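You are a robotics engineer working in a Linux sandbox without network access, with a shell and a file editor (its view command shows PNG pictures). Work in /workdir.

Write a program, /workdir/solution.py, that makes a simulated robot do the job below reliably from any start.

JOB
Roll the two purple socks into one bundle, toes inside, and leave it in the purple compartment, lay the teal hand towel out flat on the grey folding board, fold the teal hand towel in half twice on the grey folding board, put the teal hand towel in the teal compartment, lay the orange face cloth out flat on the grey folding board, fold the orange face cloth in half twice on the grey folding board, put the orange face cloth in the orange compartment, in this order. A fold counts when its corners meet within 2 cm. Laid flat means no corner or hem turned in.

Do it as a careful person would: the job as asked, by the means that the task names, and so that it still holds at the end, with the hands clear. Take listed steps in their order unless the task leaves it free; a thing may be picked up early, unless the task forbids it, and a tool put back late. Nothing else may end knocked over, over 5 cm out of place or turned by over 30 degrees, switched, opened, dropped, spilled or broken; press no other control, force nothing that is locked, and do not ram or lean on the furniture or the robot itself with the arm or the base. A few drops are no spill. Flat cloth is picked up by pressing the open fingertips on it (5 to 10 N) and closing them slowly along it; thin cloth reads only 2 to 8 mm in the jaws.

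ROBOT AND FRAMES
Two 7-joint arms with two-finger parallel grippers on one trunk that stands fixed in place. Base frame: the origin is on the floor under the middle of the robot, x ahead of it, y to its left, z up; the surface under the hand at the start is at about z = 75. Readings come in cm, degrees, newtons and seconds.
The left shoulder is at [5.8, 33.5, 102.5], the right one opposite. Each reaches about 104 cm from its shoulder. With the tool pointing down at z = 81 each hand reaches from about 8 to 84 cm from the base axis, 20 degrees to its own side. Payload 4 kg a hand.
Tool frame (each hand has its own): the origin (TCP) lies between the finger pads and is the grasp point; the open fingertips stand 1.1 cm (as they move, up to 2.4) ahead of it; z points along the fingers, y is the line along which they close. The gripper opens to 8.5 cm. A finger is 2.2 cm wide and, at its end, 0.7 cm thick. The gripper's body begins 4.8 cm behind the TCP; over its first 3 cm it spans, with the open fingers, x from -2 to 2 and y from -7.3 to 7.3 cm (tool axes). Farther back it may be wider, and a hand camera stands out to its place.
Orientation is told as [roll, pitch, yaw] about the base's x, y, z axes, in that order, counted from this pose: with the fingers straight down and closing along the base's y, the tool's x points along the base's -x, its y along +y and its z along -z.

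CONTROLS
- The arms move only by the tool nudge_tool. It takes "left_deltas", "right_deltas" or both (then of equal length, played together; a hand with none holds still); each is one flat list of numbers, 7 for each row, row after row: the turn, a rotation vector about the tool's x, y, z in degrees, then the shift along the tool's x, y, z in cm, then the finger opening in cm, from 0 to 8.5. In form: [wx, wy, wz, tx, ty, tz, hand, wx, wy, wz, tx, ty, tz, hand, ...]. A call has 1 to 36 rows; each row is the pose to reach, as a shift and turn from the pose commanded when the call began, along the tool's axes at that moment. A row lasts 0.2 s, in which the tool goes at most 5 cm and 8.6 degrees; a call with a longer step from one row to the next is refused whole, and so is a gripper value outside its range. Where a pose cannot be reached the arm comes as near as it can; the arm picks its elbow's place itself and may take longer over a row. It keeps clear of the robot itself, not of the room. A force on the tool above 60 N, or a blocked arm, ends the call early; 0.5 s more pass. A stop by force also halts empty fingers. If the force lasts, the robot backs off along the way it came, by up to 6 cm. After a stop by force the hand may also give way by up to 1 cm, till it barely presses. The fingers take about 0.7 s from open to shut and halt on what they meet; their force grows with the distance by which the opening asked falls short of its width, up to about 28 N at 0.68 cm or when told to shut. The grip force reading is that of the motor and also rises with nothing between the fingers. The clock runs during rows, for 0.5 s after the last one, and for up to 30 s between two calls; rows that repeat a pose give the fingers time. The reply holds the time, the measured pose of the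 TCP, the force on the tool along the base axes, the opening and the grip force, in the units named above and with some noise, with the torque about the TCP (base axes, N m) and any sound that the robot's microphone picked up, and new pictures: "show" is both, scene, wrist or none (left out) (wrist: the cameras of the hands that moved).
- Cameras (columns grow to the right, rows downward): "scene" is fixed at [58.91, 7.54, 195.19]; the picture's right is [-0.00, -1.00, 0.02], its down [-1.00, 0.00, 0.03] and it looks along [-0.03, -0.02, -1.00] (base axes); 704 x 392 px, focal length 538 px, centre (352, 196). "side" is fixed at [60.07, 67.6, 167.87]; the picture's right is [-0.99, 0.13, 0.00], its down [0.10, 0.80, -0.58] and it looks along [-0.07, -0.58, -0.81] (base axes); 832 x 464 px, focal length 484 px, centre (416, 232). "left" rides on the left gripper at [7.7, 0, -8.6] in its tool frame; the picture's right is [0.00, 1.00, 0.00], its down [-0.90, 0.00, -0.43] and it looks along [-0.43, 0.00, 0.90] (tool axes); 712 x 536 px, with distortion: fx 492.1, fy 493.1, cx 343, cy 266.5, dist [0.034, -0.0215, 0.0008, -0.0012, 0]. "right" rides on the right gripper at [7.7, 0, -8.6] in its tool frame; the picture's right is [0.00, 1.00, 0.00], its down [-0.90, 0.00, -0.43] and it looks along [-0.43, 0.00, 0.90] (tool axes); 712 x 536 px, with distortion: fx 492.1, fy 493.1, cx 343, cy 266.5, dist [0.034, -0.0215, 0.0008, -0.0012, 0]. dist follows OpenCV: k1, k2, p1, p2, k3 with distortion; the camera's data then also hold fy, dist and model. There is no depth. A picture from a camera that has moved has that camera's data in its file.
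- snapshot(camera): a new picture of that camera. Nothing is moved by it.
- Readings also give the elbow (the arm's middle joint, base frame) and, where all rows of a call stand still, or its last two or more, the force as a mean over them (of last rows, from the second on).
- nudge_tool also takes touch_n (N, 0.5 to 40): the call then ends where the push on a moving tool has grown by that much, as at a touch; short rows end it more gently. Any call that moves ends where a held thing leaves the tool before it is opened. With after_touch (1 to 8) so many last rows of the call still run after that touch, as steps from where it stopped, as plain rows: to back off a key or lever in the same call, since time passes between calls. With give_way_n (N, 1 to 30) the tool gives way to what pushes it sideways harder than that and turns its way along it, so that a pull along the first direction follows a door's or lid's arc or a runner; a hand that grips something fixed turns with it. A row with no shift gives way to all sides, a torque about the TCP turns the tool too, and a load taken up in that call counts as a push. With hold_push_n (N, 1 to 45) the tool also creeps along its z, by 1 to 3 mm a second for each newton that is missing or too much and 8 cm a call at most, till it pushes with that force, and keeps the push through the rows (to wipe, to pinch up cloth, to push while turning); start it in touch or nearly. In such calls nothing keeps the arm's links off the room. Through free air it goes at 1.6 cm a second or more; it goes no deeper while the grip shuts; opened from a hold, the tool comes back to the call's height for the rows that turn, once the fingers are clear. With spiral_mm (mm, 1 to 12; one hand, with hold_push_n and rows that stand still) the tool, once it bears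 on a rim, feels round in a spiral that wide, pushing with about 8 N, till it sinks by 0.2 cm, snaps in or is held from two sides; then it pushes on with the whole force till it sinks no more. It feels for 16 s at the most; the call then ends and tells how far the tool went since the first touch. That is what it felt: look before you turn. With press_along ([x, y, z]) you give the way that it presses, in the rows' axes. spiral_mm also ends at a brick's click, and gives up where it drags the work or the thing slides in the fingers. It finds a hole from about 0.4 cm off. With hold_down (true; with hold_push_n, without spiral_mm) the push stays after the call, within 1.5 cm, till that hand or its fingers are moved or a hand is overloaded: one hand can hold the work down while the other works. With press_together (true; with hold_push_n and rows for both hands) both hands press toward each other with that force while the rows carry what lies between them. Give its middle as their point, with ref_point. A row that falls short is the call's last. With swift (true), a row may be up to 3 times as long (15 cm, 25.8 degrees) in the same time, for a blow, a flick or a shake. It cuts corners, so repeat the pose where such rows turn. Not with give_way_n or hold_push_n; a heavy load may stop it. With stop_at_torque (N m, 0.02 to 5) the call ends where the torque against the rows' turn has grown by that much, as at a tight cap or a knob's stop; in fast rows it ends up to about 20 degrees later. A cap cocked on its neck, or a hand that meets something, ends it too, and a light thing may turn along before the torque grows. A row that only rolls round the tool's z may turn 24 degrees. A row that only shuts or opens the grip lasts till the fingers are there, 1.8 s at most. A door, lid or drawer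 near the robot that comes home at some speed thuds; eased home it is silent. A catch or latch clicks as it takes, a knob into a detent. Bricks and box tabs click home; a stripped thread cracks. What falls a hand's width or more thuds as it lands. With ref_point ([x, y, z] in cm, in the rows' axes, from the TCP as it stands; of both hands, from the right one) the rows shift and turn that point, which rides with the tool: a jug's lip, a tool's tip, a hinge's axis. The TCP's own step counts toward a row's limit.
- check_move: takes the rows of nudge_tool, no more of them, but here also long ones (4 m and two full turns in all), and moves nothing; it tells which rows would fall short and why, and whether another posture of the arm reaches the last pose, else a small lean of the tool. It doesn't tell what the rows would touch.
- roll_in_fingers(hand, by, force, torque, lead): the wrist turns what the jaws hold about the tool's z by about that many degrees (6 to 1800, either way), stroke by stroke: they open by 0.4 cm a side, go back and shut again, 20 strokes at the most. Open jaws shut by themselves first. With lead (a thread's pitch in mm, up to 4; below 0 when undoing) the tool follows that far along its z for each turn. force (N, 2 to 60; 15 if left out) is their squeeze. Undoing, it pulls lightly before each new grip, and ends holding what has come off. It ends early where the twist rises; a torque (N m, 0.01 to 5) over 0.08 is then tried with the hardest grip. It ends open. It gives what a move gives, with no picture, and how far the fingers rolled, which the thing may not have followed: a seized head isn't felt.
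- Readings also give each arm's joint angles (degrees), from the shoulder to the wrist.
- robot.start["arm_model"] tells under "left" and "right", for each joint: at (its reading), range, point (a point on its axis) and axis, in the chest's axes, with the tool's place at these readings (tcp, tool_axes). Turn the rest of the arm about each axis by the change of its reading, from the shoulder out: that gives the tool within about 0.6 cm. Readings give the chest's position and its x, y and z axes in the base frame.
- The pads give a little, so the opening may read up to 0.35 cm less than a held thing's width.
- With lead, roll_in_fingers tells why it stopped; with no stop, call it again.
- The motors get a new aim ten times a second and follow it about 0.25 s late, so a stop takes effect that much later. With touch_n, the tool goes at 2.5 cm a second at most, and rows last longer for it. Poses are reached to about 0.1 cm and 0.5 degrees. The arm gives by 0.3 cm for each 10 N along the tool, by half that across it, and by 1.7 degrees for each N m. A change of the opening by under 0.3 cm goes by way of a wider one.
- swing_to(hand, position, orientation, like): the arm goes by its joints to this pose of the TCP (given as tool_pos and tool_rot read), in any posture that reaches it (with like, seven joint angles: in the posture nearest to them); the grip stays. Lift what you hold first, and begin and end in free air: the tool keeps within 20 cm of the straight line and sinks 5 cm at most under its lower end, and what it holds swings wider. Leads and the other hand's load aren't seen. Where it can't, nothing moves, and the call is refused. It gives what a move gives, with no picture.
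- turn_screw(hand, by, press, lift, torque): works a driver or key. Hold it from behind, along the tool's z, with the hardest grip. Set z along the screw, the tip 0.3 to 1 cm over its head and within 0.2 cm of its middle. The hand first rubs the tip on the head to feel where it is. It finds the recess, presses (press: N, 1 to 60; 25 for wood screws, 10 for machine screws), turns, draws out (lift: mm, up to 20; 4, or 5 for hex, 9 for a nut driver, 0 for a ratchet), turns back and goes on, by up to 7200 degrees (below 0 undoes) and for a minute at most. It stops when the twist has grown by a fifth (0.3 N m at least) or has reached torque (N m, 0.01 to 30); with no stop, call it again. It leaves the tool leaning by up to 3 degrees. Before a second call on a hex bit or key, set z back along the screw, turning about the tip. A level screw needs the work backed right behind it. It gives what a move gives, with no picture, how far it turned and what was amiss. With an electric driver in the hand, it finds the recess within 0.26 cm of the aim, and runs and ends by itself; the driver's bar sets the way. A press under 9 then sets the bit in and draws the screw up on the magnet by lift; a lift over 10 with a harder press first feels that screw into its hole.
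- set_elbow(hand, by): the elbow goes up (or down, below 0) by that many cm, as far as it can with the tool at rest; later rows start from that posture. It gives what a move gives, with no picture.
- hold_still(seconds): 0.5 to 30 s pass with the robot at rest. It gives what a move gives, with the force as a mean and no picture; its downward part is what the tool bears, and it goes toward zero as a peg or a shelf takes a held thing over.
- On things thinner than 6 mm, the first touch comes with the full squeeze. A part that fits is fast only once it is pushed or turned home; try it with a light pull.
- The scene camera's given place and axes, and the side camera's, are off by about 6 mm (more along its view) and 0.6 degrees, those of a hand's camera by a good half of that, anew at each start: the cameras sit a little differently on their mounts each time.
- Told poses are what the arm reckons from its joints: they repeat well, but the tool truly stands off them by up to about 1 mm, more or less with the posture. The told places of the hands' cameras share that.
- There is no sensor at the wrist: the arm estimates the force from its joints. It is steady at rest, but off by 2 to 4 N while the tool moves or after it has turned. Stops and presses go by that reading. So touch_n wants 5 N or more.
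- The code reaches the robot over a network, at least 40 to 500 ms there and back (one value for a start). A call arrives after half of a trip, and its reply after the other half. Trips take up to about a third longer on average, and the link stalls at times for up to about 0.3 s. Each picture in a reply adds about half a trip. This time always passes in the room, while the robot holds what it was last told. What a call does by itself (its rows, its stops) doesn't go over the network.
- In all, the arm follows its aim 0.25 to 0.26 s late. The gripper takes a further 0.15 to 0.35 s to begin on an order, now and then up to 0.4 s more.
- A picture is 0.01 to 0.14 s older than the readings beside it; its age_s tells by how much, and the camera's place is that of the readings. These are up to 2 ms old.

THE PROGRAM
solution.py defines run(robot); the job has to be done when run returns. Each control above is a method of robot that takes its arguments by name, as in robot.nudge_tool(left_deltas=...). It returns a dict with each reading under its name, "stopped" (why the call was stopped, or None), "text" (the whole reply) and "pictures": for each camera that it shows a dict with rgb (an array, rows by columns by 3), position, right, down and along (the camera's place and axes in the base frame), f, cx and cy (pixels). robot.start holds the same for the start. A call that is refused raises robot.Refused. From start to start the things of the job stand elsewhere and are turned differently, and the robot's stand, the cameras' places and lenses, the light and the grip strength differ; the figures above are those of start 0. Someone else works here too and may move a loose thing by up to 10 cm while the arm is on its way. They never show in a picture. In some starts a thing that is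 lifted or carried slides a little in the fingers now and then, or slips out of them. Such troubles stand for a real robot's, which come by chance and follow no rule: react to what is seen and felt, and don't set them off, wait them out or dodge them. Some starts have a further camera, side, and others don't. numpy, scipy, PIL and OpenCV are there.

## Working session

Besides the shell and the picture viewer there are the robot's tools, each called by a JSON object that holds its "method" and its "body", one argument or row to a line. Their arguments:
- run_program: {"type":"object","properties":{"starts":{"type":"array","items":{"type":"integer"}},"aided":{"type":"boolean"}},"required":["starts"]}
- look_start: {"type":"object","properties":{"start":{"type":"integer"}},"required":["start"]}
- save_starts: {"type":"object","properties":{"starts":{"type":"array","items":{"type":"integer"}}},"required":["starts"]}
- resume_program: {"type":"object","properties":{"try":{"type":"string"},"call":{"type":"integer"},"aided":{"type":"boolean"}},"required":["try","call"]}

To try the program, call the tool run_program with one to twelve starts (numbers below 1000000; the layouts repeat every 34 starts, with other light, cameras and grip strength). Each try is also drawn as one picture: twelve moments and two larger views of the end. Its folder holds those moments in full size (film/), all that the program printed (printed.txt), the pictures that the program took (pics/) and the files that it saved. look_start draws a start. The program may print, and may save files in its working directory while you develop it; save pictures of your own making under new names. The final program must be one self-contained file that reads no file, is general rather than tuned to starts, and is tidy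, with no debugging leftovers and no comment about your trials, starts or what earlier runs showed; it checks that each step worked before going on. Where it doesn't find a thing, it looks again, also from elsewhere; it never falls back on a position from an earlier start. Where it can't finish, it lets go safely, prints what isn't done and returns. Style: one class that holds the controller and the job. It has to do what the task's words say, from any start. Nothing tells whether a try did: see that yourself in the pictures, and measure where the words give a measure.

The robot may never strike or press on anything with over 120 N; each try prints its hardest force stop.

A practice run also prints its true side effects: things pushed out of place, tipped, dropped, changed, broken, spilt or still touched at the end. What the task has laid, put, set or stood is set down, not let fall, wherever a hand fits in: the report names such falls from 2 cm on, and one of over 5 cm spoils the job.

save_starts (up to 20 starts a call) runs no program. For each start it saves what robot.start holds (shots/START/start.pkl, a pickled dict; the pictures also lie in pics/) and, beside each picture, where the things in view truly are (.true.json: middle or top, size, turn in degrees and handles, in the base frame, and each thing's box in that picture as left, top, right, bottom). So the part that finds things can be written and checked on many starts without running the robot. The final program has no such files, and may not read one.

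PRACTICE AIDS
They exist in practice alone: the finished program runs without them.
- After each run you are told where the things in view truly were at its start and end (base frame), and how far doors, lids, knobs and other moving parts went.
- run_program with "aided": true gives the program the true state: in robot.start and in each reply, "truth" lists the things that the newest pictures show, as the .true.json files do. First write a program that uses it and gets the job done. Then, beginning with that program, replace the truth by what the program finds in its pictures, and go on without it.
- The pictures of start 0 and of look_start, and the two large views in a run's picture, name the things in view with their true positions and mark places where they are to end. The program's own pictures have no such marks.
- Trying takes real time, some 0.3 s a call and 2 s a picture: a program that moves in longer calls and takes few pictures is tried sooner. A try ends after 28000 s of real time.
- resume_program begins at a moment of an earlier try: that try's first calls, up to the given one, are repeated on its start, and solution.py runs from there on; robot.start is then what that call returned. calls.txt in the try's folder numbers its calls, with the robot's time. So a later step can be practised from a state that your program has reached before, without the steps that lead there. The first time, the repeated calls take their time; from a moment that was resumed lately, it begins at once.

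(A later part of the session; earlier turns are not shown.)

View /workdir/pics/m.jpg

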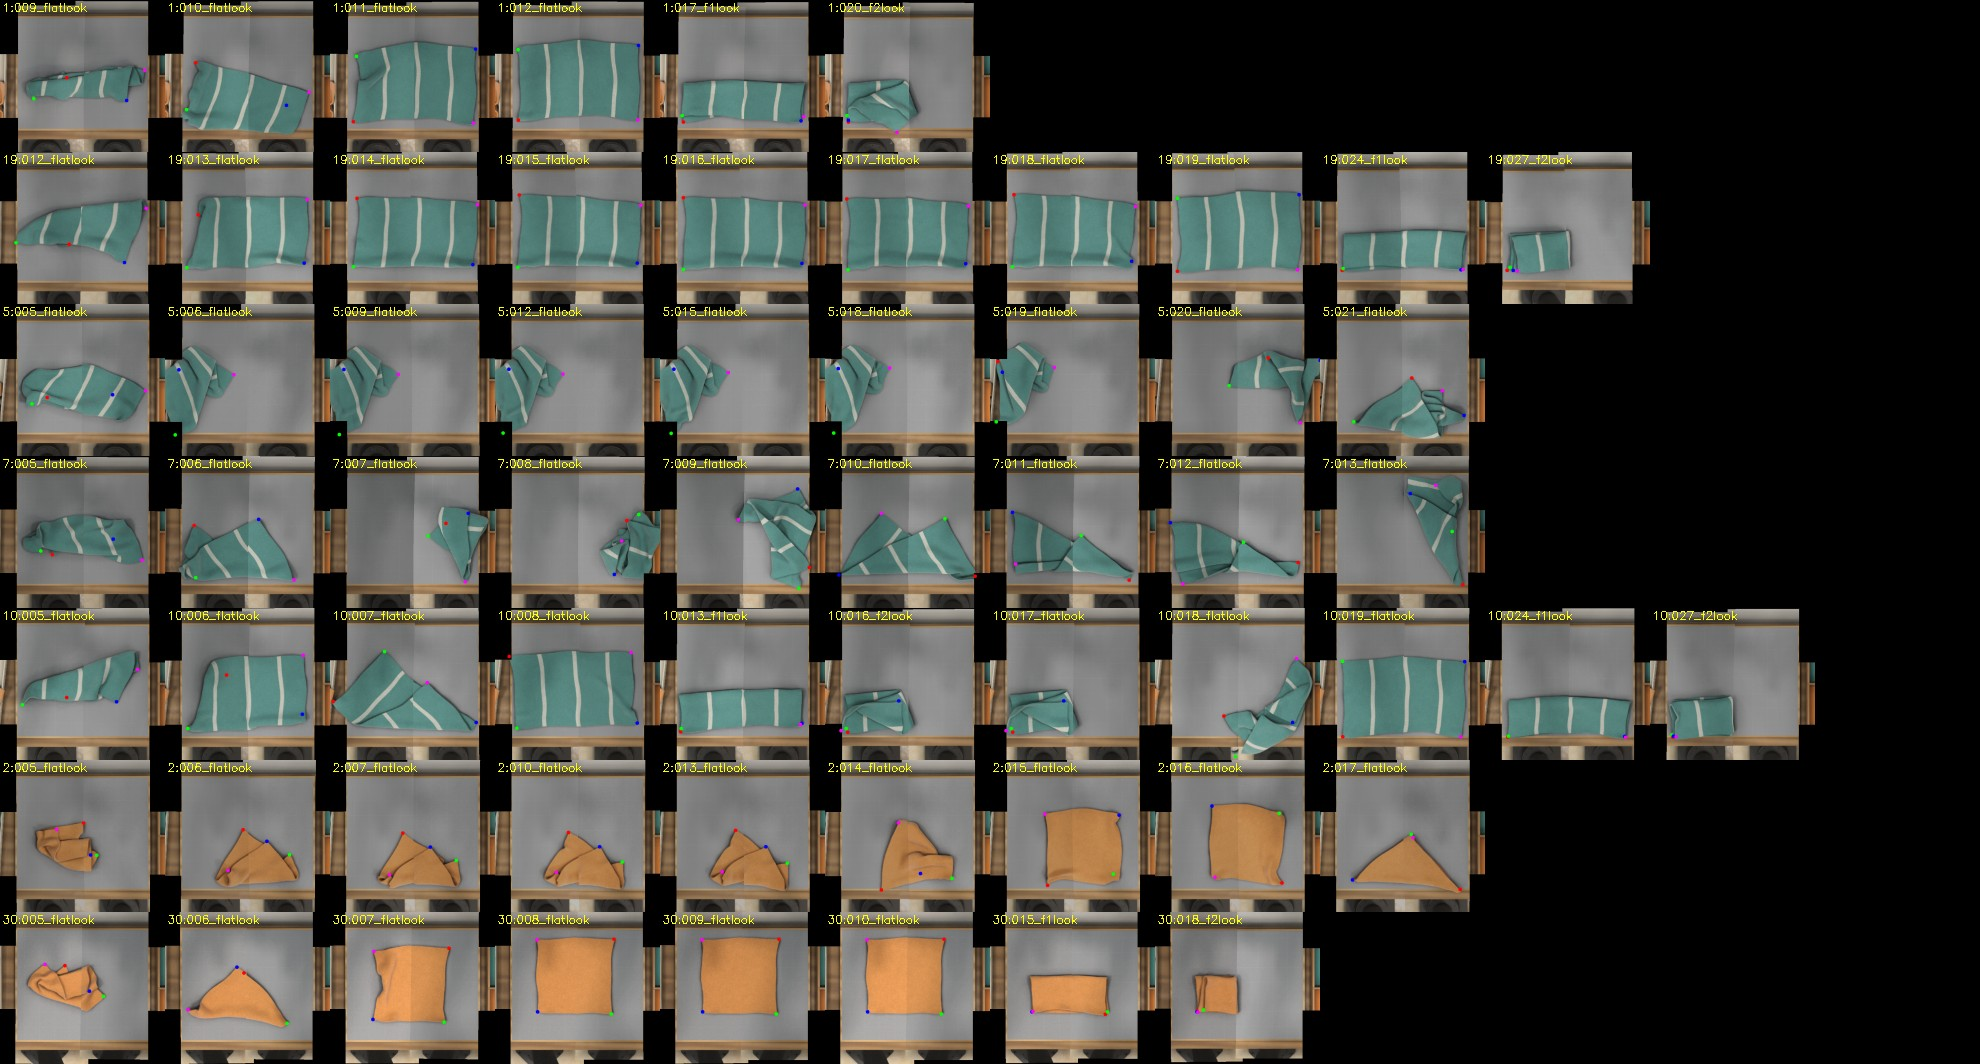

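```bash
cd /workdir/dev; wc -l *.py; cat a_head.py b_arm.py
```

```text
  130 a_head.py
  189 b_arm.py
  262 c_see.py
  115 d_socks.py
   72 dev.py
   29 e5.py
  252 e_cloth.py
   45 fake.py
   13 mont.py
   15 sheet.py
   15 t_fake.py
   13 t_spot.py
   11 truth.py
   43 v1.py
   22 v2.py
 1226 total
"""Roll a pair of socks, fold two cloths and sort all three into their compartments.

All places are in the folding board's frame: the origin on the middle of its top,
u away from the robot, v to the left, z up, in cm.
"""
import re

import cv2
import numpy as np
from scipy import ndimage, optimize
from scipy.spatial.transform import Rotation

HANDS = ('left', 'right')
SIDE = {'left': 1, 'right': -1}
OPEN = 8.5
UP = np.array([0.0, 0.0, 1.0])
DOWN = np.diag([-1.0, 1.0, -1.0])
CAMERA = np.array([7.7, 0.0, -8.6])
CAMERA_AIM = np.array([-0.43, 0.0, 0.903])
POSTURE = (0, 35, -20, 80, 0, 70)

MAT = (18.0, 21.0)
FLOOR = -0.7
CLOTH_SIZE = {'teal': (40.0, 25.0), 'orange': (25.0, 25.0)}

CELL = 0.1
U, V = np.meshgrid(np.arange(24, -26, -CELL), np.arange(64, -64, -CELL), indexing='ij')
GRID = np.stack([U, V, 0 * U], -1)
ON_MAT = (np.abs(U) < MAT[0] - 0.2) & (np.abs(V) < MAT[1] - 0.2)
AT_BOARD = (np.abs(U) < MAT[0] + 6) & (np.abs(V) < MAT[1] + 3.5)


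class GaveUp(Exception):
    pass


def vec(*values):
    return np.array(values, float)


def at(point, z):
    return vec(point[0], point[1], z)


def length(v):
    return float(np.linalg.norm(v))


def unit(v):
    return v / max(length(v), 1e-9)


def way(degrees):
    return vec(np.cos(np.radians(degrees)), np.sin(np.radians(degrees)), 0)


def heading(v):
    return float(np.degrees(np.arctan2(v[1], v[0])))


def wrap(degrees, around=0.0, period=360.0):
    return (degrees - around + period / 2) % period - period / 2 + around


def turn(axis, degrees):
    return Rotation.from_rotvec(unit(axis) * np.radians(degrees)).as_matrix()


def tilt(toward, degrees):
    """The turn that makes downward fingers point toward a heading."""
    return turn(way(toward - 90), degrees)


def attitude(yaw, lean=0.0, toward=0.0):
    return tilt(toward, lean) @ turn(UP, yaw) @ DOWN


def angle_between(a, b):
    return float(np.degrees(Rotation.from_matrix(a.T @ b).magnitude()))


def tip_ahead(opening):
    return 2.4 - 1.3 * (opening / OPEN) ** 2


def over(tip, axes, opening):
    """The TCP that puts the fingertips' middle over tip and their lowest edge at its height."""
    low = 1.0 * abs(axes[2, 0]) + (opening / 2 + 0.6) * abs(axes[2, 1])
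    return tip + low * UP - tip_ahead(opening) * axes[:, 2]


def disc(radius):
    size = 2 * round(radius / CELL) + 1
    return cv2.getStructuringElement(cv2.MORPH_ELLIPSE, (size, size))


def morph(mask, how, radius):
    return cv2.morphologyEx(mask.astype('u1'), how, disc(radius)) > 0


def area(mask):
    return float(mask.sum()) * CELL ** 2


def blobs(mask, least):
    """The mask's connected parts of at least that area, holes filled, the largest first."""
    labels, count = ndimage.label(mask)
    sizes = np.bincount(labels.ravel(), minlength=count + 1)[1:] * CELL ** 2
    return [ndimage.binary_fill_holes(labels == k + 1) for k in np.argsort(-sizes) if sizes[k] >= least]


def resample(line, step):
    run = np.r_[0, np.cumsum(np.linalg.norm(np.diff(line, axis=0), axis=1))]
    return np.stack([np.interp(np.arange(0, run[-1], step), run, column) for column in line.T], -1)


def outline(mask):
    """The mask's rim, anticlockwise, one point a millimetre."""
    rim = max(cv2.findContours(mask.astype('u1'), cv2.RETR_EXTERNAL, cv2.CHAIN_APPROX_NONE)[0], key=len)[:, 0]
    rim = ndimage.gaussian_filter1d(GRID[rim[:, 1], rim[:, 0]], 1.5, axis=0, mode='wrap')
    rim = resample(np.vstack([rim, rim[:1]]), 0.1)
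    return rim if np.cross(rim, np.roll(rim, -1, 0))[:, 2].sum() > 0 else rim[::-1]


def box(mask):
    """The corners of a roughly oblong mask: near left, near right, far right, far left."""
    rim = outline(mask)
    yaw = wrap(cv2.minAreaRect(rim[:, :2].astype('f4'))[2], 0, 90)
    return np.array([rim[np.argmax(rim @ way(yaw + a))] + 0.15 * way(yaw + a) for a in (135, 225, 315, 45)])


class Job:
    def __init__(self, robot):
        self.robot = robot
        self.state = dict(robot.start)
        self.grip = {hand: OPEN for hand in HANDS}
        self.origin, self.axes = np.zeros(3), np.eye(3)
        self.mount = {hand: np.zeros(6) for hand in HANDS}
        self.white = {}
        self.bins = {}

    # Arms

    def pos(self, hand):
        return self.axes.T @ (vec(*self.state[hand + '_tool_pos']) - self.origin)

    def rot(self, hand):
        told = Rotation.from_euler('xyz', self.state[hand + '_tool_rot'], degrees=True)
        return self.axes.T @ told.as_matrix() @ DOWN

    def tip(self, hand):
        return self.pos(hand) + tip_ahead(self.grip[hand]) * self.rot(hand)[:, 2]

    def holds(self, hand):
        return self.grip[hand] == 0 and self.state[hand + '_opening'] > 0.09

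    def local(self, *point):
        return self.axes.T @ (vec(*point) - self.origin)

    def shoulder(self, hand):
        return self.local(6.0, 33.5 * SIDE[hand], 102.5)

    def nearer_hand(self, *points):
        return min(HANDS, key=lambda hand: max(length(p - self.shoulder(hand)) for p in points))

    def wrist_yaw(self, hand, yaw, period=360.0):
        """The yaw that equals this one and lies in the middle of what the wrist can turn."""
        middle = 150 if period == 360 else 75
        return wrap(yaw, middle * SIDE[hand] - heading(self.axes[:, 0]), period)

    def reaches(self, hand, point, axes):
        """Whether the arm gets there with its elbow up and its wrist neither straight nor at its stop."""
        arm = point - 31.0 * axes[:, 2] - self.shoulder(hand)
        span = length(arm)
        if not 30 < span < 71.5 or length(arm - 42 * UP) < 37:
            return False
        along = arm / span
        rise = unit(UP - along * along[2])
        bend = np.arccos((span ** 2 + 31.4 ** 2 - 42.1 ** 2) / (2 * span * 31.4))
        forearm = along * np.cos(bend) - rise * np.sin(bend)
        beneath = -along * np.sin(bend) - rise * np.cos(bend)
        return forearm @ axes[:, 2] > -0.3 and beneath @ axes[:, 2] > 0.2

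    def fit(self, hand, tip, axes, opening=0.0):
        """A pose with the fingertips at tip, leaning only as far from axes as the arm's reach demands."""
        outward = heading(tip - self.shoulder(hand))
        for lean in range(0, 64, 2):
            leans = [turn(axes[:, 1], s * lean) for s in (1, -1)] + [tilt(outward, s * max(lean - 8, 0)) for s in (1, -1)]
            for option in leans:
                pose = over(tip, option @ axes, opening), option @ axes
                if self.reaches(hand, *pose):
                    return pose
        axes = tilt(outward, 50) @ axes
        return over(tip, axes, opening), axes

    def call(self, name, **args):
        reply = getattr(self.robot, name)(**args)
        self.state.update(reply, pictures=reply.get('pictures') or {})
        return reply

    def move(self, paths, step=4.6, spin=8.2, show=None, retries=3, **options):
        """Take the hands through their waypoints (position, axes, opening; None or nothing keeps one)."""
        now = {h: (self.pos(h), self.rot(h), self.grip[h]) for h in paths}
        base, rows = dict(now), {h: [] for h in paths}
        for k in range(max(map(len, paths.values()))):
            goal, count = {}, 1
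            for h, path in paths.items():
                given = (tuple(path[k]) if k < len(path) else ()) + (None,) * 3
                goal[h] = tuple(old if new is None else new for old, new in zip(now[h], given))
                count = max(count, length(goal[h][0] - now[h][0]) / step, angle_between(now[h][1], goal[h][1]) / spin)
            count = int(np.ceil(count - 1e-6))
            for h in paths:
                (p0, r0, g0), (p1, r1, g1) = now[h], goal[h]
                swing = Rotation.from_matrix(r0.T @ r1).as_rotvec()
                for f in np.arange(1, count + 1) / count:
                    rows[h].append((p0 + f * (p1 - p0), r0 @ Rotation.from_rotvec(f * swing).as_matrix(), g0 + f * (g1 - g0)))
            now = goal
        total, first = len(next(iter(rows.values()))), 0
        while first < total:
            last = first + 1
            while last < min(total, first + 36) and all(angle_between(base[h][1], rows[h][last][1]) < 170 for h in paths):
                last += 1
            args = dict(options, show=show) if show and last == total else dict(options)
            for h in paths:
                p0, r0, _ = base[h]
                flat = []
                for p, r, g in rows[h][first:last]:
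                    flat += [*Rotation.from_matrix(r0.T @ r).as_rotvec(degrees=True), *(r0.T @ (p - p0)), np.clip(g, 0, OPEN)]
                args[h + '_deltas'] = [round(float(x), 4) for x in flat]
                base[h] = rows[h][last - 1]
                self.grip[h] = base[h][2]
            stopped = self.call('nudge_tool', **args)['stopped']
            if stopped:
                row = re.search(r'row (\d+)', stopped)
                done = min(first + int(row.group(1)), last) - 1 if row else first
                for h in paths:
                    self.grip[h] = rows[h][done][2]
                if 'left the tool' not in stopped or not retries:
                    return False
                rest = {h: rows[h][done:] for h in paths}
                if 'hold_push_n' in options:
                    rest = {h: [(at(p, self.pos(h)[2]), r, g) for p, r, g in rest[h]] for h in paths}
                return self.move(rest, step * 1.02, spin * 1.02, show, retries - 1, **options)
            if any(length(self.pos(h) - base[h][0]) > 2.5 for h in paths):
                return False
            first = last
        return True

    def swing(self, hand, point, axes):
        """Go by the joints to a pose, in the posture that leaves the arm the most room."""
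        world = self.axes @ axes
        yaw = wrap(heading(world[:, 1]) - 90, 150 * SIDE[hand])
        try:
            self.call('swing_to', hand=hand, position=(self.axes @ point + self.origin).tolist(),
                      orientation=Rotation.from_matrix(world @ DOWN).as_euler('xyz', degrees=True).tolist(),
                      like=[*POSTURE, 150 - yaw * SIDE[hand]])
        except self.robot.Refused:
            return False
        return True

    def wound_up(self, hand):
        joints = self.state[hand + '_joint angles']
        yaw = wrap(heading((self.axes @ self.rot(hand))[:, 1]) - 90, 150 * SIDE[hand])
        return (abs(joints[2] - POSTURE[2]) > 55 or abs(joints[4]) > 80 or joints[5] < 0
                or abs(joints[6] + yaw * SIDE[hand] - 150) > 130)

    def travel(self, poses, clear=11.0, show=None):
        """Bring empty hands to these poses (position, axes, opening), passing well above the table."""
        paths = {}
        for h, (point, axes, opening) in poses.items():
            here, held = self.pos(h), self.rot(h)
            start, end = at(here, max(here[2], clear)), at(point, max(point[2], clear))
            yaws = [self.wrist_yaw(h, heading(r[:, 1]) - 90) for r in (held, axes)]
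            half = (yaws[1] - yaws[0]) / 2
            one, other = turn(UP, half) @ held, turn(UP, -half) @ axes
            upright = Rotation.from_matrix([one, other]).mean().as_matrix()
            aim = unit(held[:, 2] + axes[:, 2])
            normal = np.cross(upright[:, 2], aim)
            midway = turn(normal + 1e-9, np.degrees(np.arcsin(min(length(normal), 1)))) @ upright
            paths[h] = [(start,), ((start + end) / 2, midway, opening), (end, axes), (point,), ()]
        arrived = self.move(paths, step=9, spin=17, swift=True, show=show)
        astray = [h for h in poses if self.wound_up(h) or length(self.pos(h) - poses[h][0]) > 1
                  or angle_between(self.rot(h), poses[h][1]) > 4]
        if astray or not arrived:
            for h in astray:
                if self.pos(h)[2] < clear + 4:
                    self.move({h: [(at(self.pos(h), clear + 4),)]})
                self.swing(h, at(poses[h][0], max(poses[h][0][2], clear + 4)), poses[h][1])
            arrived = self.move({h: [poses[h], ()] for h in poses}, show=show)
        return arrived

    def pinch(self, grips, watch=None, push=7.0):
        """Press the open fingertips on cloth and close them; grips: tip, axes, opening and a shift while closing.

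        With watch (colour, mask) it first looks whether the thing still lies as it was seen.
        """
        poses = {h: self.fit(h, tip, axes, width) for h, (tip, axes, width, _) in grips.items()}
        if not self.travel({h: (p + 7 * UP, r, grips[h][2]) for h, (p, r) in poses.items()}, show='wrist' if watch else None):
            return False
        if watch and self.moved(list(grips), *watch):
            return False
        if not self.move({h: [(p + 2 * UP,), (p + 0.9 * UP,), (p + 0.3 * UP,)] for h, (p, r) in poses.items()}, step=3):
            return False
        paths = {}
        for h, (_, _, width, shift) in grips.items():
            closing = [(self.pos(h) + f * shift, None, (1 - f) * width) for f in np.arange(1, 8) / 7]
            paths[h] = [()] * 4 + closing + [()] * 2
        self.move(paths, hold_push_n=push, show='wrist')
        return all(self.holds(h) for h in grips)

    def let_go(self, hands, width=3.0, shift=0 * UP, away=0 * UP):
        """Open while shifting, slide off and rise."""
        paths = {}
        for h in hands:
            p = self.pos(h) + shift
            paths[h] = [(p - shift / 2, None, width / 2), (p, None, width), (), (), (p + away + 0.6 * UP,), (p + 1.2 * away + 3 * UP,),
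                        (p + 1.2 * away + 6 * UP,)]
        self.move(paths, step=3)
```

```bash
cd /workdir/dev; cat c_see.py d_socks.py
```

```text
    # Pictures

    def camera(self, name, corrected=True):
        """A camera's last picture with its place and axes (right, down, along) in the board's frame."""
        picture = self.state['pictures'][name]
        axes = self.axes.T @ np.stack([picture[k] for k in ('right', 'down', 'along')], 1)
        place = self.local(*picture['position'])
        if corrected and name in self.mount:
            place, axes = self.remounted(place, axes, self.mount[name])
        return picture, place, axes

    @staticmethod
    def remounted(place, axes, error):
        return place + axes @ error[:3], axes @ Rotation.from_rotvec(error[3:], degrees=True).as_matrix()

    def sample(self, name, points, corrected=True):
        """What a camera shows at these points: log colour, and how steeply each is seen (0 where it isn't)."""
        picture, place, axes = self.camera(name, corrected)
        rays = (points - place).astype('f4')
        x, y, depth = np.moveaxis(rays @ axes.astype('f4'), -1, 0)
        x, y = (np.clip(k / np.maximum(depth, 1e-3), -3, 3) for k in (x, y))
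        r2 = x * x + y * y
        seen = (depth > 1) & (r2 < 2.5)
        if name in HANDS:
            seen &= (y < 0.09) | (np.abs(x) < 0.27) & (self.grip[name] > 8)
        if 'dist' in picture:
            k1, k2, p1, p2, k3 = map(float, picture['dist'])
            q = 1 + r2 * (k1 + r2 * (k2 + r2 * k3))
            x, y = x * q + 2 * p1 * x * y + p2 * (r2 + 2 * x * x), y * q + p1 * (r2 + 2 * y * y) + 2 * p2 * x * y
        col, row = picture['cx'] + picture['f'] * x, picture['cy'] + picture.get('fy', picture['f']) * y
        height, width = picture['rgb'].shape[:2]
        seen &= (col > 1) & (col < width - 2) & (row > 1) & (row < height - 2)
        smooth = cv2.GaussianBlur(picture['rgb'].astype('f4'), (0, 0), 0.7)
        colour = np.log(cv2.remap(smooth, col.astype('f4'), row.astype('f4'), cv2.INTER_LINEAR) + 4)
        return colour - self.white.get(name, 0), seen * -rays[..., 2] / np.linalg.norm(rays, axis=-1)

    def chart(self, cameras, z, anew=True):
        """Join the cameras' last pictures into one plan of the table at height z, with the mat's grey as zero."""
        if anew:
            self.plan, self.steep = np.zeros(GRID.shape, 'f4'), np.zeros(U.shape, 'f4')
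        for name in cameras:
            colour, steep = self.sample(name, GRID + z * UP)
            self.plan[steep > self.steep] = colour[steep > self.steep]
            self.steep = np.maximum(self.steep, steep)
        self.seen = self.steep > 0

    def tints(self):
        r, g, b = np.moveaxis(cv2.GaussianBlur(self.plan, (0, 0), 0.8), -1, 0)
        return r - g, b - g, g

    def coloured(self, colour):
        """Where the plan shows the colour of the socks or of one of the cloths."""
        red, blue, light = self.tints()
        if colour == 'purple':
            mask = (red + blue > 0.3) & (red > 0.05) & (blue > 0.12)
        elif colour == 'orange':
            mask = (red - blue > np.where(ON_MAT, 0.5, 0.8)) & (red > 0.2)
        else:
            mask = (red < -0.2) & (blue > -0.25)
        mask = morph(mask & self.seen & (light > -2.2), cv2.MORPH_OPEN, 0.15)
        if colour == 'teal' and mask.any():
            mask |= morph(mask, cv2.MORPH_CLOSE, 1.5) & (light > np.median(light[mask]) + 0.12)
        return mask

    def eye(self, hand, target, height):
        """A pose from which the hand's camera looks at target, from straight above if the arm reaches."""
        target, yaw = at(target, 0), 90 * SIDE[hand]
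        outward = heading(target - self.shoulder(hand))
        for lean in sorted(range(-30, 66, 3), key=abs):
            axes = tilt(outward, lean) @ attitude(yaw, 25.5, -yaw)
            point = target - axes @ (height * CAMERA_AIM + CAMERA)
            if self.reaches(hand, point, axes):
                break
        return point, axes, OPEN

    def park(self, hand):
        return self.eye(hand, vec(np.clip(self.local(52, 0, 0)[0], -12, 0), 33 * SIDE[hand]), 38)

    def look(self, z, u=None, spread=18.0, v=0.0):
        """Chart the board with both hands' cameras."""
        u = self.middle[0] if u is None else u
        self.travel({h: self.eye(h, vec(u, v + spread * SIDE[h]), 39) for h in HANDS}, show='wrist')
        self.need_pictures(HANDS)
        self.chart(HANDS, z)

    def look_at(self, hand, target, z, height=36.0, anew=True):
        """Chart a place with one hand's camera; the other hand makes room."""
        poses = {h: self.eye(h, target, height) if h == hand else self.park(h) for h in HANDS}
        self.travel(poses, show='wrist')
        self.need_pictures([hand])
        self.chart([hand], z, anew)

    def need_pictures(self, cameras):
        pictures = dict(self.state.get('pictures') or {})
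        for name in cameras:
            if name not in pictures:
                pictures.update(self.call('snapshot', camera=name)['pictures'])
        self.state['pictures'] = pictures

    def moved(self, hands, colour, mask):
        """Whether the hands' cameras show a thing to lie otherwise than in mask."""
        self.need_pictures(hands)
        self.chart(hands, 0.6)
        near = np.zeros(U.shape, bool)
        for h in hands:
            near |= np.linalg.norm(GRID - at(self.tip(h), 0), axis=-1) < 8
        return area(morph((self.coloured(colour) != mask) & near & self.seen, cv2.MORPH_OPEN, 0.8)) > 6

    # Finding the board and the compartments

    def survey(self):
        for hand in HANDS:
            if self.wound_up(hand):
                self.swing(hand, self.pos(hand), self.rot(hand))
        self.state['pictures'] = self.robot.start['pictures']
        if not self.spot_board():
            for hand in HANDS:
                self.swing(hand, vec(38, 48 * SIDE[hand], 108), attitude(45 * SIDE[hand]))
            self.state['pictures'] = {}
            self.need_pictures(self.robot.start['pictures'])
            if not self.spot_board():
                raise GaveUp('the folding board was not found')
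        self.middle = vec(np.clip(self.local(60, 0, 0)[0], -4, 2), np.clip(self.local(60, 0, 0)[1], -5, 5), 0)
        self.touch_board()
        self.calibrate()

    def spot_board(self):
        """Find roughly, by the fixed cameras, a grey oblong with purple on it and wood round it."""
        x, y = np.meshgrid(np.arange(0, 130, 0.5), np.arange(-110, 130, 0.5), indexing='ij')
        fixed = [name for name in self.state['pictures'] if name not in HANDS]
        warm, purple = np.zeros(x.shape, 'f4'), np.zeros(x.shape, 'f4')
        for name in fixed:
            colour, steep = self.sample(name, np.stack([x, y, 0 * x + 76], -1))
            r, g, b = np.moveaxis(colour, -1, 0)
            warm += (r - b > 0.2) * (steep > 0) / len(fixed)
            purple += (r + b - 2 * g > 0.3) * (b > g) * (steep > 0) / len(fixed)
        best = (0.0,)
        dx, dy = np.meshgrid(*[np.arange(-32, 32.1, 0.5)] * 2, indexing='ij')
        for yaw in range(-88, 90, 2):
            c, s, _ = way(yaw)
            out = np.maximum(np.abs(dx * c + dy * s) - MAT[0], np.abs(dy * c - dx * s) - MAT[1])
            ring, brim, inside = ((k / k.sum()).astype('f4') for k in ((out > 0) & (out < 2.5), (out <= 0) & (out > -2.5), out <= 0))
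            score = cv2.filter2D(warm, -1, ring - brim - inside) + cv2.filter2D(purple, -1, inside)
            k = np.unravel_index(np.argmax(score), score.shape)
            best = max(best, (float(score[k]), x[k], y[k], yaw))
        self.spot_score = best[0]
        if best[0] < 0.45:
            return False
        self.origin, self.axes = vec(best[1], best[2], 76), turn(UP, best[3])
        for name in fixed:
            self.balance(name)
        self.chart(fixed[:1], 0)
        return True

    def balance(self, name):
        """Take the colour in which a camera shows the mat as its white."""
        self.white.pop(name, None)
        colour, steep = self.sample(name, GRID[::5, ::5])
        r, g, b = np.moveaxis(colour, -1, 0)
        grey = ON_MAT[::5, ::5] & (steep > 0) & (np.abs(r + b - 2 * g) < 0.15) & (r - b < 0.15) & (g > 4)
        if grey.sum() > 50:
            self.white[name] = np.median(colour[grey], 0)

    def touch_board(self):
        """Feel the board's height on a bare spot."""
        bare = ndimage.distance_transform_edt(ON_MAT & ~self.coloured('purple')) * CELL
        hand = self.nearer_hand(0 * UP)
        spot = GRID.reshape(-1, 3)[np.argmax(np.minimum(bare, 5) - 0.01 * np.linalg.norm(GRID - self.shoulder(hand), axis=-1))]
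        point, axes = self.fit(hand, spot + 2.5 * UP, attitude(90 * SIDE[hand]))
        self.travel({h: (point + 2 * UP, axes, 0) if h == hand else self.park(h) for h in HANDS})
        self.move({hand: [(point,), (), ()]})
        if not self.move({hand: [(point - 6 * UP,)]}, step=0.3, touch_n=7):
            self.move({hand: [()] * 4}, hold_push_n=5)
            self.origin[2] += (self.pos(hand) - over(0 * UP, self.rot(hand), 0))[2]

    def mat_edges(self, hand):
        """Rays, in the camera's axes, to the mat's edges: for each edge its normal and the rays."""
        _, place, axes = self.camera(hand, False)
        across, found = np.arange(-3, 3.01, 0.05), []
        for k in range(4):
            normal, along = way(90 * k), way(90 * k + 90)
            feet = MAT[k % 2] * normal + np.arange(3 - MAT[1 - k % 2], MAT[1 - k % 2] - 3, 0.5)[:, None] * along
            colour, steep = self.sample(hand, feet[:, None] + across[:, None] * normal, False)
            warmth = ndimage.gaussian_filter1d(colour[..., 0] - colour[..., 2], 1.0, axis=1)
            points = []
            for foot, profile, seen in zip(feet, warmth, steep > 0):
                i = np.argmax(profile > 0.28)
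                if 12 < i < len(across) - 8 and seen[i - 12:i + 8].all() and np.abs(profile[i - 12:i - 6]).max() < 0.1:
                    points.append(foot + np.interp(0.28, profile[i - 1:i + 1], across[i - 1:i + 1]) * normal)
            if len(points) > 8:
                found.append((hand, place, axes, k, (np.array(points) - place) @ axes))
        return found

    def calibrate(self):
        """Fit the board's place and the mounting errors of the hands' cameras to the mat's edges in several views."""
        edges, u = [], self.middle[0]
        for view in range(3):
            if view == 0:
                poses = {h: self.eye(h, vec(u, 16 * SIDE[h]), 39) for h in HANDS}
            else:
                poses = {h: (*self.fit(h, vec((-1, -12)[view - 1], 17 * SIDE[h], 18), attitude((180, 20)[view - 1] * SIDE[h]), OPEN), OPEN)
                         for h in HANDS}
            self.travel(poses, show='wrist')
            self.need_pictures(HANDS)
            for h in HANDS:
                if view == 0:
                    self.balance(h)
                edges += self.mat_edges(h)
        if len({edge[3] for edge in edges}) < 4:
            raise GaveUp('the edges of the folding board were not found')

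        def misfit(x):
            parts = [x[5:] / 0.35 * 0.4]
            for hand, place, axes, k, rays in edges:
                place, axes = self.remounted(place, axes, x[5:11] if hand == 'left' else x[11:])
                rays = rays @ axes.T
                hits = place - rays * place[2] / rays[:, 2:]
                parts.append((hits - at(x, 0)) @ way(90 * k + x[2]) - x[3 + k % 2])
            return np.concatenate([0.25 * parts[0]] + parts[1:])

        self.fitted = optimize.least_squares(misfit, np.r_[0, 0, 0, MAT, np.zeros(12)], loss='soft_l1', f_scale=0.08)
        x = self.fitted.x
        self.mount = {'left': x[5:11], 'right': x[11:]}
        self.origin, self.axes = self.origin + self.axes @ at(x, 0), self.axes @ turn(UP, x[2])

    def compartments(self):
        """The floors of the three compartments in the plan, by colour."""
        red, blue, light = self.tints()
        floors = {'purple': (red + blue > 0.35) & (blue > 0.15), 'teal': (red < -0.3) & (blue > -0.25),
                  'orange': (red - blue > 1.0)}
        found = {}
        for colour, mask in floors.items():
            for part in blobs(morph(mask & self.seen & ~AT_BOARD, cv2.MORPH_OPEN, 0.5), 100):
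                _, size, _ = cv2.minAreaRect(outline(part)[:, :2].astype('f4'))
                if area(part) > 0.8 * size[0] * size[1]:
                    found.setdefault(colour, []).append(box(part))
        return found

    def find_sorter(self):
        """Find the three compartments that lie side by side: by a fixed camera or a hand's, then from close by."""
        def side_by_side():
            found = self.compartments()
            for purple in found.get('purple', []):
                near = {c: min(found[c], key=lambda k: length(k.mean(0) - purple.mean(0))) for c in found}
                if len(near) == 3 and all(length(k.mean(0) - purple.mean(0)) < 24 for k in near.values()):
                    return near
            return None

        self.need_pictures(['scene'])
        self.balance('scene')
        self.chart(['scene'], FLOOR)
        rough = side_by_side()
        places = [(np.min(list(rough.values()), (0, 1)) + np.max(list(rough.values()), (0, 1))) / 2] if rough else []
        for place in places + [vec(0, -42, 0), vec(0, 42, 0)]:
            hand = self.nearer_hand(place)
            for u in (-8.5, 8.5):
                self.look_at(hand, place + vec(u, 2 * SIDE[hand], 0), FLOOR, 40, anew=u < 0)
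            self.bins = side_by_side() or rough
            if self.bins:
                return
        raise GaveUp('the compartments were not found')

    # Socks

    @staticmethod
    def sock_ends(mask):
        """The toe and the cuff of a sock: for each the middle of the end and the direction into the sock."""
        points, ends = GRID[mask][::3], []
        end = points.mean(0)
        for _ in range(2):
            end = points[np.argmax(np.linalg.norm(points - end, axis=1))]
            near = points[np.linalg.norm(points - end, axis=1) < 17]
            inward = unit(near.mean(0) - end)
            for _ in range(5):
                depth = (near - end) @ inward
                first, second = (near[np.abs(depth - k) < 1.5].mean(0) for k in (6, 12))
                inward = unit(second - first)
            depth = (near - first) @ inward
            ends.append((np.sum(depth < depth.min() + 2), first + depth.min() * inward, inward))
        return [end[1:] for end in sorted(ends, key=lambda end: end[0])]

    def stack_socks(self):
        """Lay the farther sock on the nearer one; gives the toe end and the heading of the foot."""
        for _ in range(5):
            self.look(0.3)
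            purple = self.coloured('purple')
            socks = blobs(purple & AT_BOARD, 120)
            if not socks:
                continue
            if len(socks) == 1:
                toe, _ = self.sock_ends(socks[0])
                return toe[0], heading(toe[1])
            lower, upper = sorted(socks[:2], key=lambda mask: U[mask].mean())
            carry = GRID[lower].mean(0) - GRID[upper].mean(0)
            moves = []
            for source, goal, depth in zip(self.sock_ends(upper), self.sock_ends(lower), (5.5, 2.5)):
                aside = 2.6 * np.sign(np.cross(source[1], carry)[2])
                places = [end + depth * inward + aside * np.cross(UP, inward) for end, inward in (source, goal)]
                moves.append((*places, heading(source[1]), wrap(heading(goal[1]) - heading(source[1]))))
            moves = dict(zip(HANDS, sorted(moves, key=lambda m: -m[0][1])))
            grips = {h: (at(source, 0.3), attitude(self.wrist_yaw(h, along + 90, 180)), 2.5, 0 * UP)
                     for h, (source, _, along, _) in moves.items()}
            if self.pinch(grips, ('purple', purple)):
                paths = {}
                for h, (_, goal, _, twist) in moves.items():
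                    axes = turn(UP, twist) @ grips[h][1]
                    paths[h] = [(self.pos(h) + 4 * UP,), self.fit(h, at(goal, 4.2), axes), self.fit(h, at(goal, 1.0), axes)]
                self.move(paths, step=2.5)
            self.let_go(HANDS)
        raise GaveUp('the socks could not be laid on each other')

    def roll_socks(self, rear, course):
        """Turn the toe end over and over toward the cuffs; gives the bundle's place and the heading of the last turn."""
        hand = 'left' if way(course)[1] > 0 else 'right'
        anchor, turns = vec(np.clip(self.local(56, 0, 0)[0], -9, -4), -6 * SIDE[hand], 0), 0
        for _ in range(14):
            def square(course, lean=0.0):
                return attitude(course + 90 * SIDE[hand], lean, course + 180)

            view = at(rear + 4 * way(course) + 1.5 * way(course + 90 * SIDE[hand]), 15)
            self.travel({h: (*self.fit(h, view, square(course)), OPEN) if h == hand else self.park(h) for h in HANDS}, show='wrist')
            self.need_pictures([hand])
            self.chart([hand], 0.8)
            socks = blobs(self.coloured('purple') & AT_BOARD, 20)
            if not socks:
                self.look(0.8)
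                socks = blobs(self.coloured('purple') & AT_BOARD, 20)
                if not socks:
                    break
            points, ahead, across = GRID[socks[0]], way(course), way(course + 90)
            near = points[np.linalg.norm(points - rear, axis=1) < 6 + max(6, np.linalg.norm(points - rear, axis=1).min())] - rear
            depth = near @ ahead
            rear = rear + np.percentile(depth, 1) * ahead + (near[depth < np.percentile(depth, 1) + 3] @ across).mean() * across
            reach, width = 4.5 + 0.5 * turns, min(4.5 + 0.4 * turns, 7.5)
            hinge = rear + reach * ahead
            onward = (np.abs(np.linalg.norm(points - hinge, axis=1) - 7) < 1) & ((points - hinge) @ ahead > 2)
            if np.percentile((points - rear) @ ahead, 99) < reach + 4:
                return points.mean(0), course
            bend = np.clip(wrap(heading(points[onward].mean(0) - hinge) - course), -25, 25) if onward.sum() > 100 else 0.0
            if not self.pinch({hand: (rear + (width / 2 - 1) * ahead, square(course), width, 0 * UP)}, push=6):
                self.let_go([hand])
                continue
            back = -np.clip((hinge - anchor) @ ahead, 0, reach) * ahead if abs(course) < 80 else 0 * UP
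            held, hinge, onto = self.tip(hand) + back, hinge + back, way(course + bend)
            self.move({hand: [(self.pos(hand) + back + 1.2 * UP,),
                              self.fit(hand, at(0.6 * held + 0.4 * hinge, 0.6 * reach), square(course)),
                              self.fit(hand, at(hinge + 0.5 * onto, reach - 0.5), square(course + bend / 2, 8)),
                              self.fit(hand, at(hinge + (reach - 2) * onto, 0.5 + 0.3 * turns), square(course + bend, 15)), ()]}, step=2)
            self.let_go([hand], self.state[hand + '_opening'] + 2, 0.25 * UP, 3 * onto)
            rear, course, turns = hinge, course + bend, turns + 1
        raise GaveUp('the socks could not be rolled up')

    def stow_socks(self, place, course):
        """Carry the bundle to its compartment and set it down on its loose end."""
        goal = self.bins['purple'].mean(0)
        for _ in range(4):
            hand = self.nearer_hand(place, goal)
            self.look_at(hand, place, 2.0, 32)
            purple = self.coloured('purple')
            parts = blobs(purple & AT_BOARD, 20)
            if not parts:
                continue
            place = GRID[parts[0]].mean(0)
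            yaw = self.wrist_yaw(hand, course + 90, 180)
            if not self.pinch({hand: (at(place, 0.3), attitude(yaw), OPEN, 0 * UP)}, push=5):
                self.let_go([hand], OPEN)
                continue
            twist = wrap(heading(-goal) - course, 0, 180)
            twist = wrap(90 - course, 0, 180)
            axes, trail = attitude(yaw + twist), way(course + twist)
            self.move({hand: [(self.pos(hand) + 8 * UP,), self.fit(hand, at(goal + 4 * trail, 8), axes),
                              self.fit(hand, at(goal + 2.5 * trail, 3.5), axes), self.fit(hand, at(goal, FLOOR + 0.4), axes), ()]}, step=3)
            self.let_go([hand], 7.0)
            self.look_at(hand, goal + vec(0, 4 * SIDE[hand], 0), 0.5, 30)
            return
        raise GaveUp('the sock bundle could not be put in its compartment')
```

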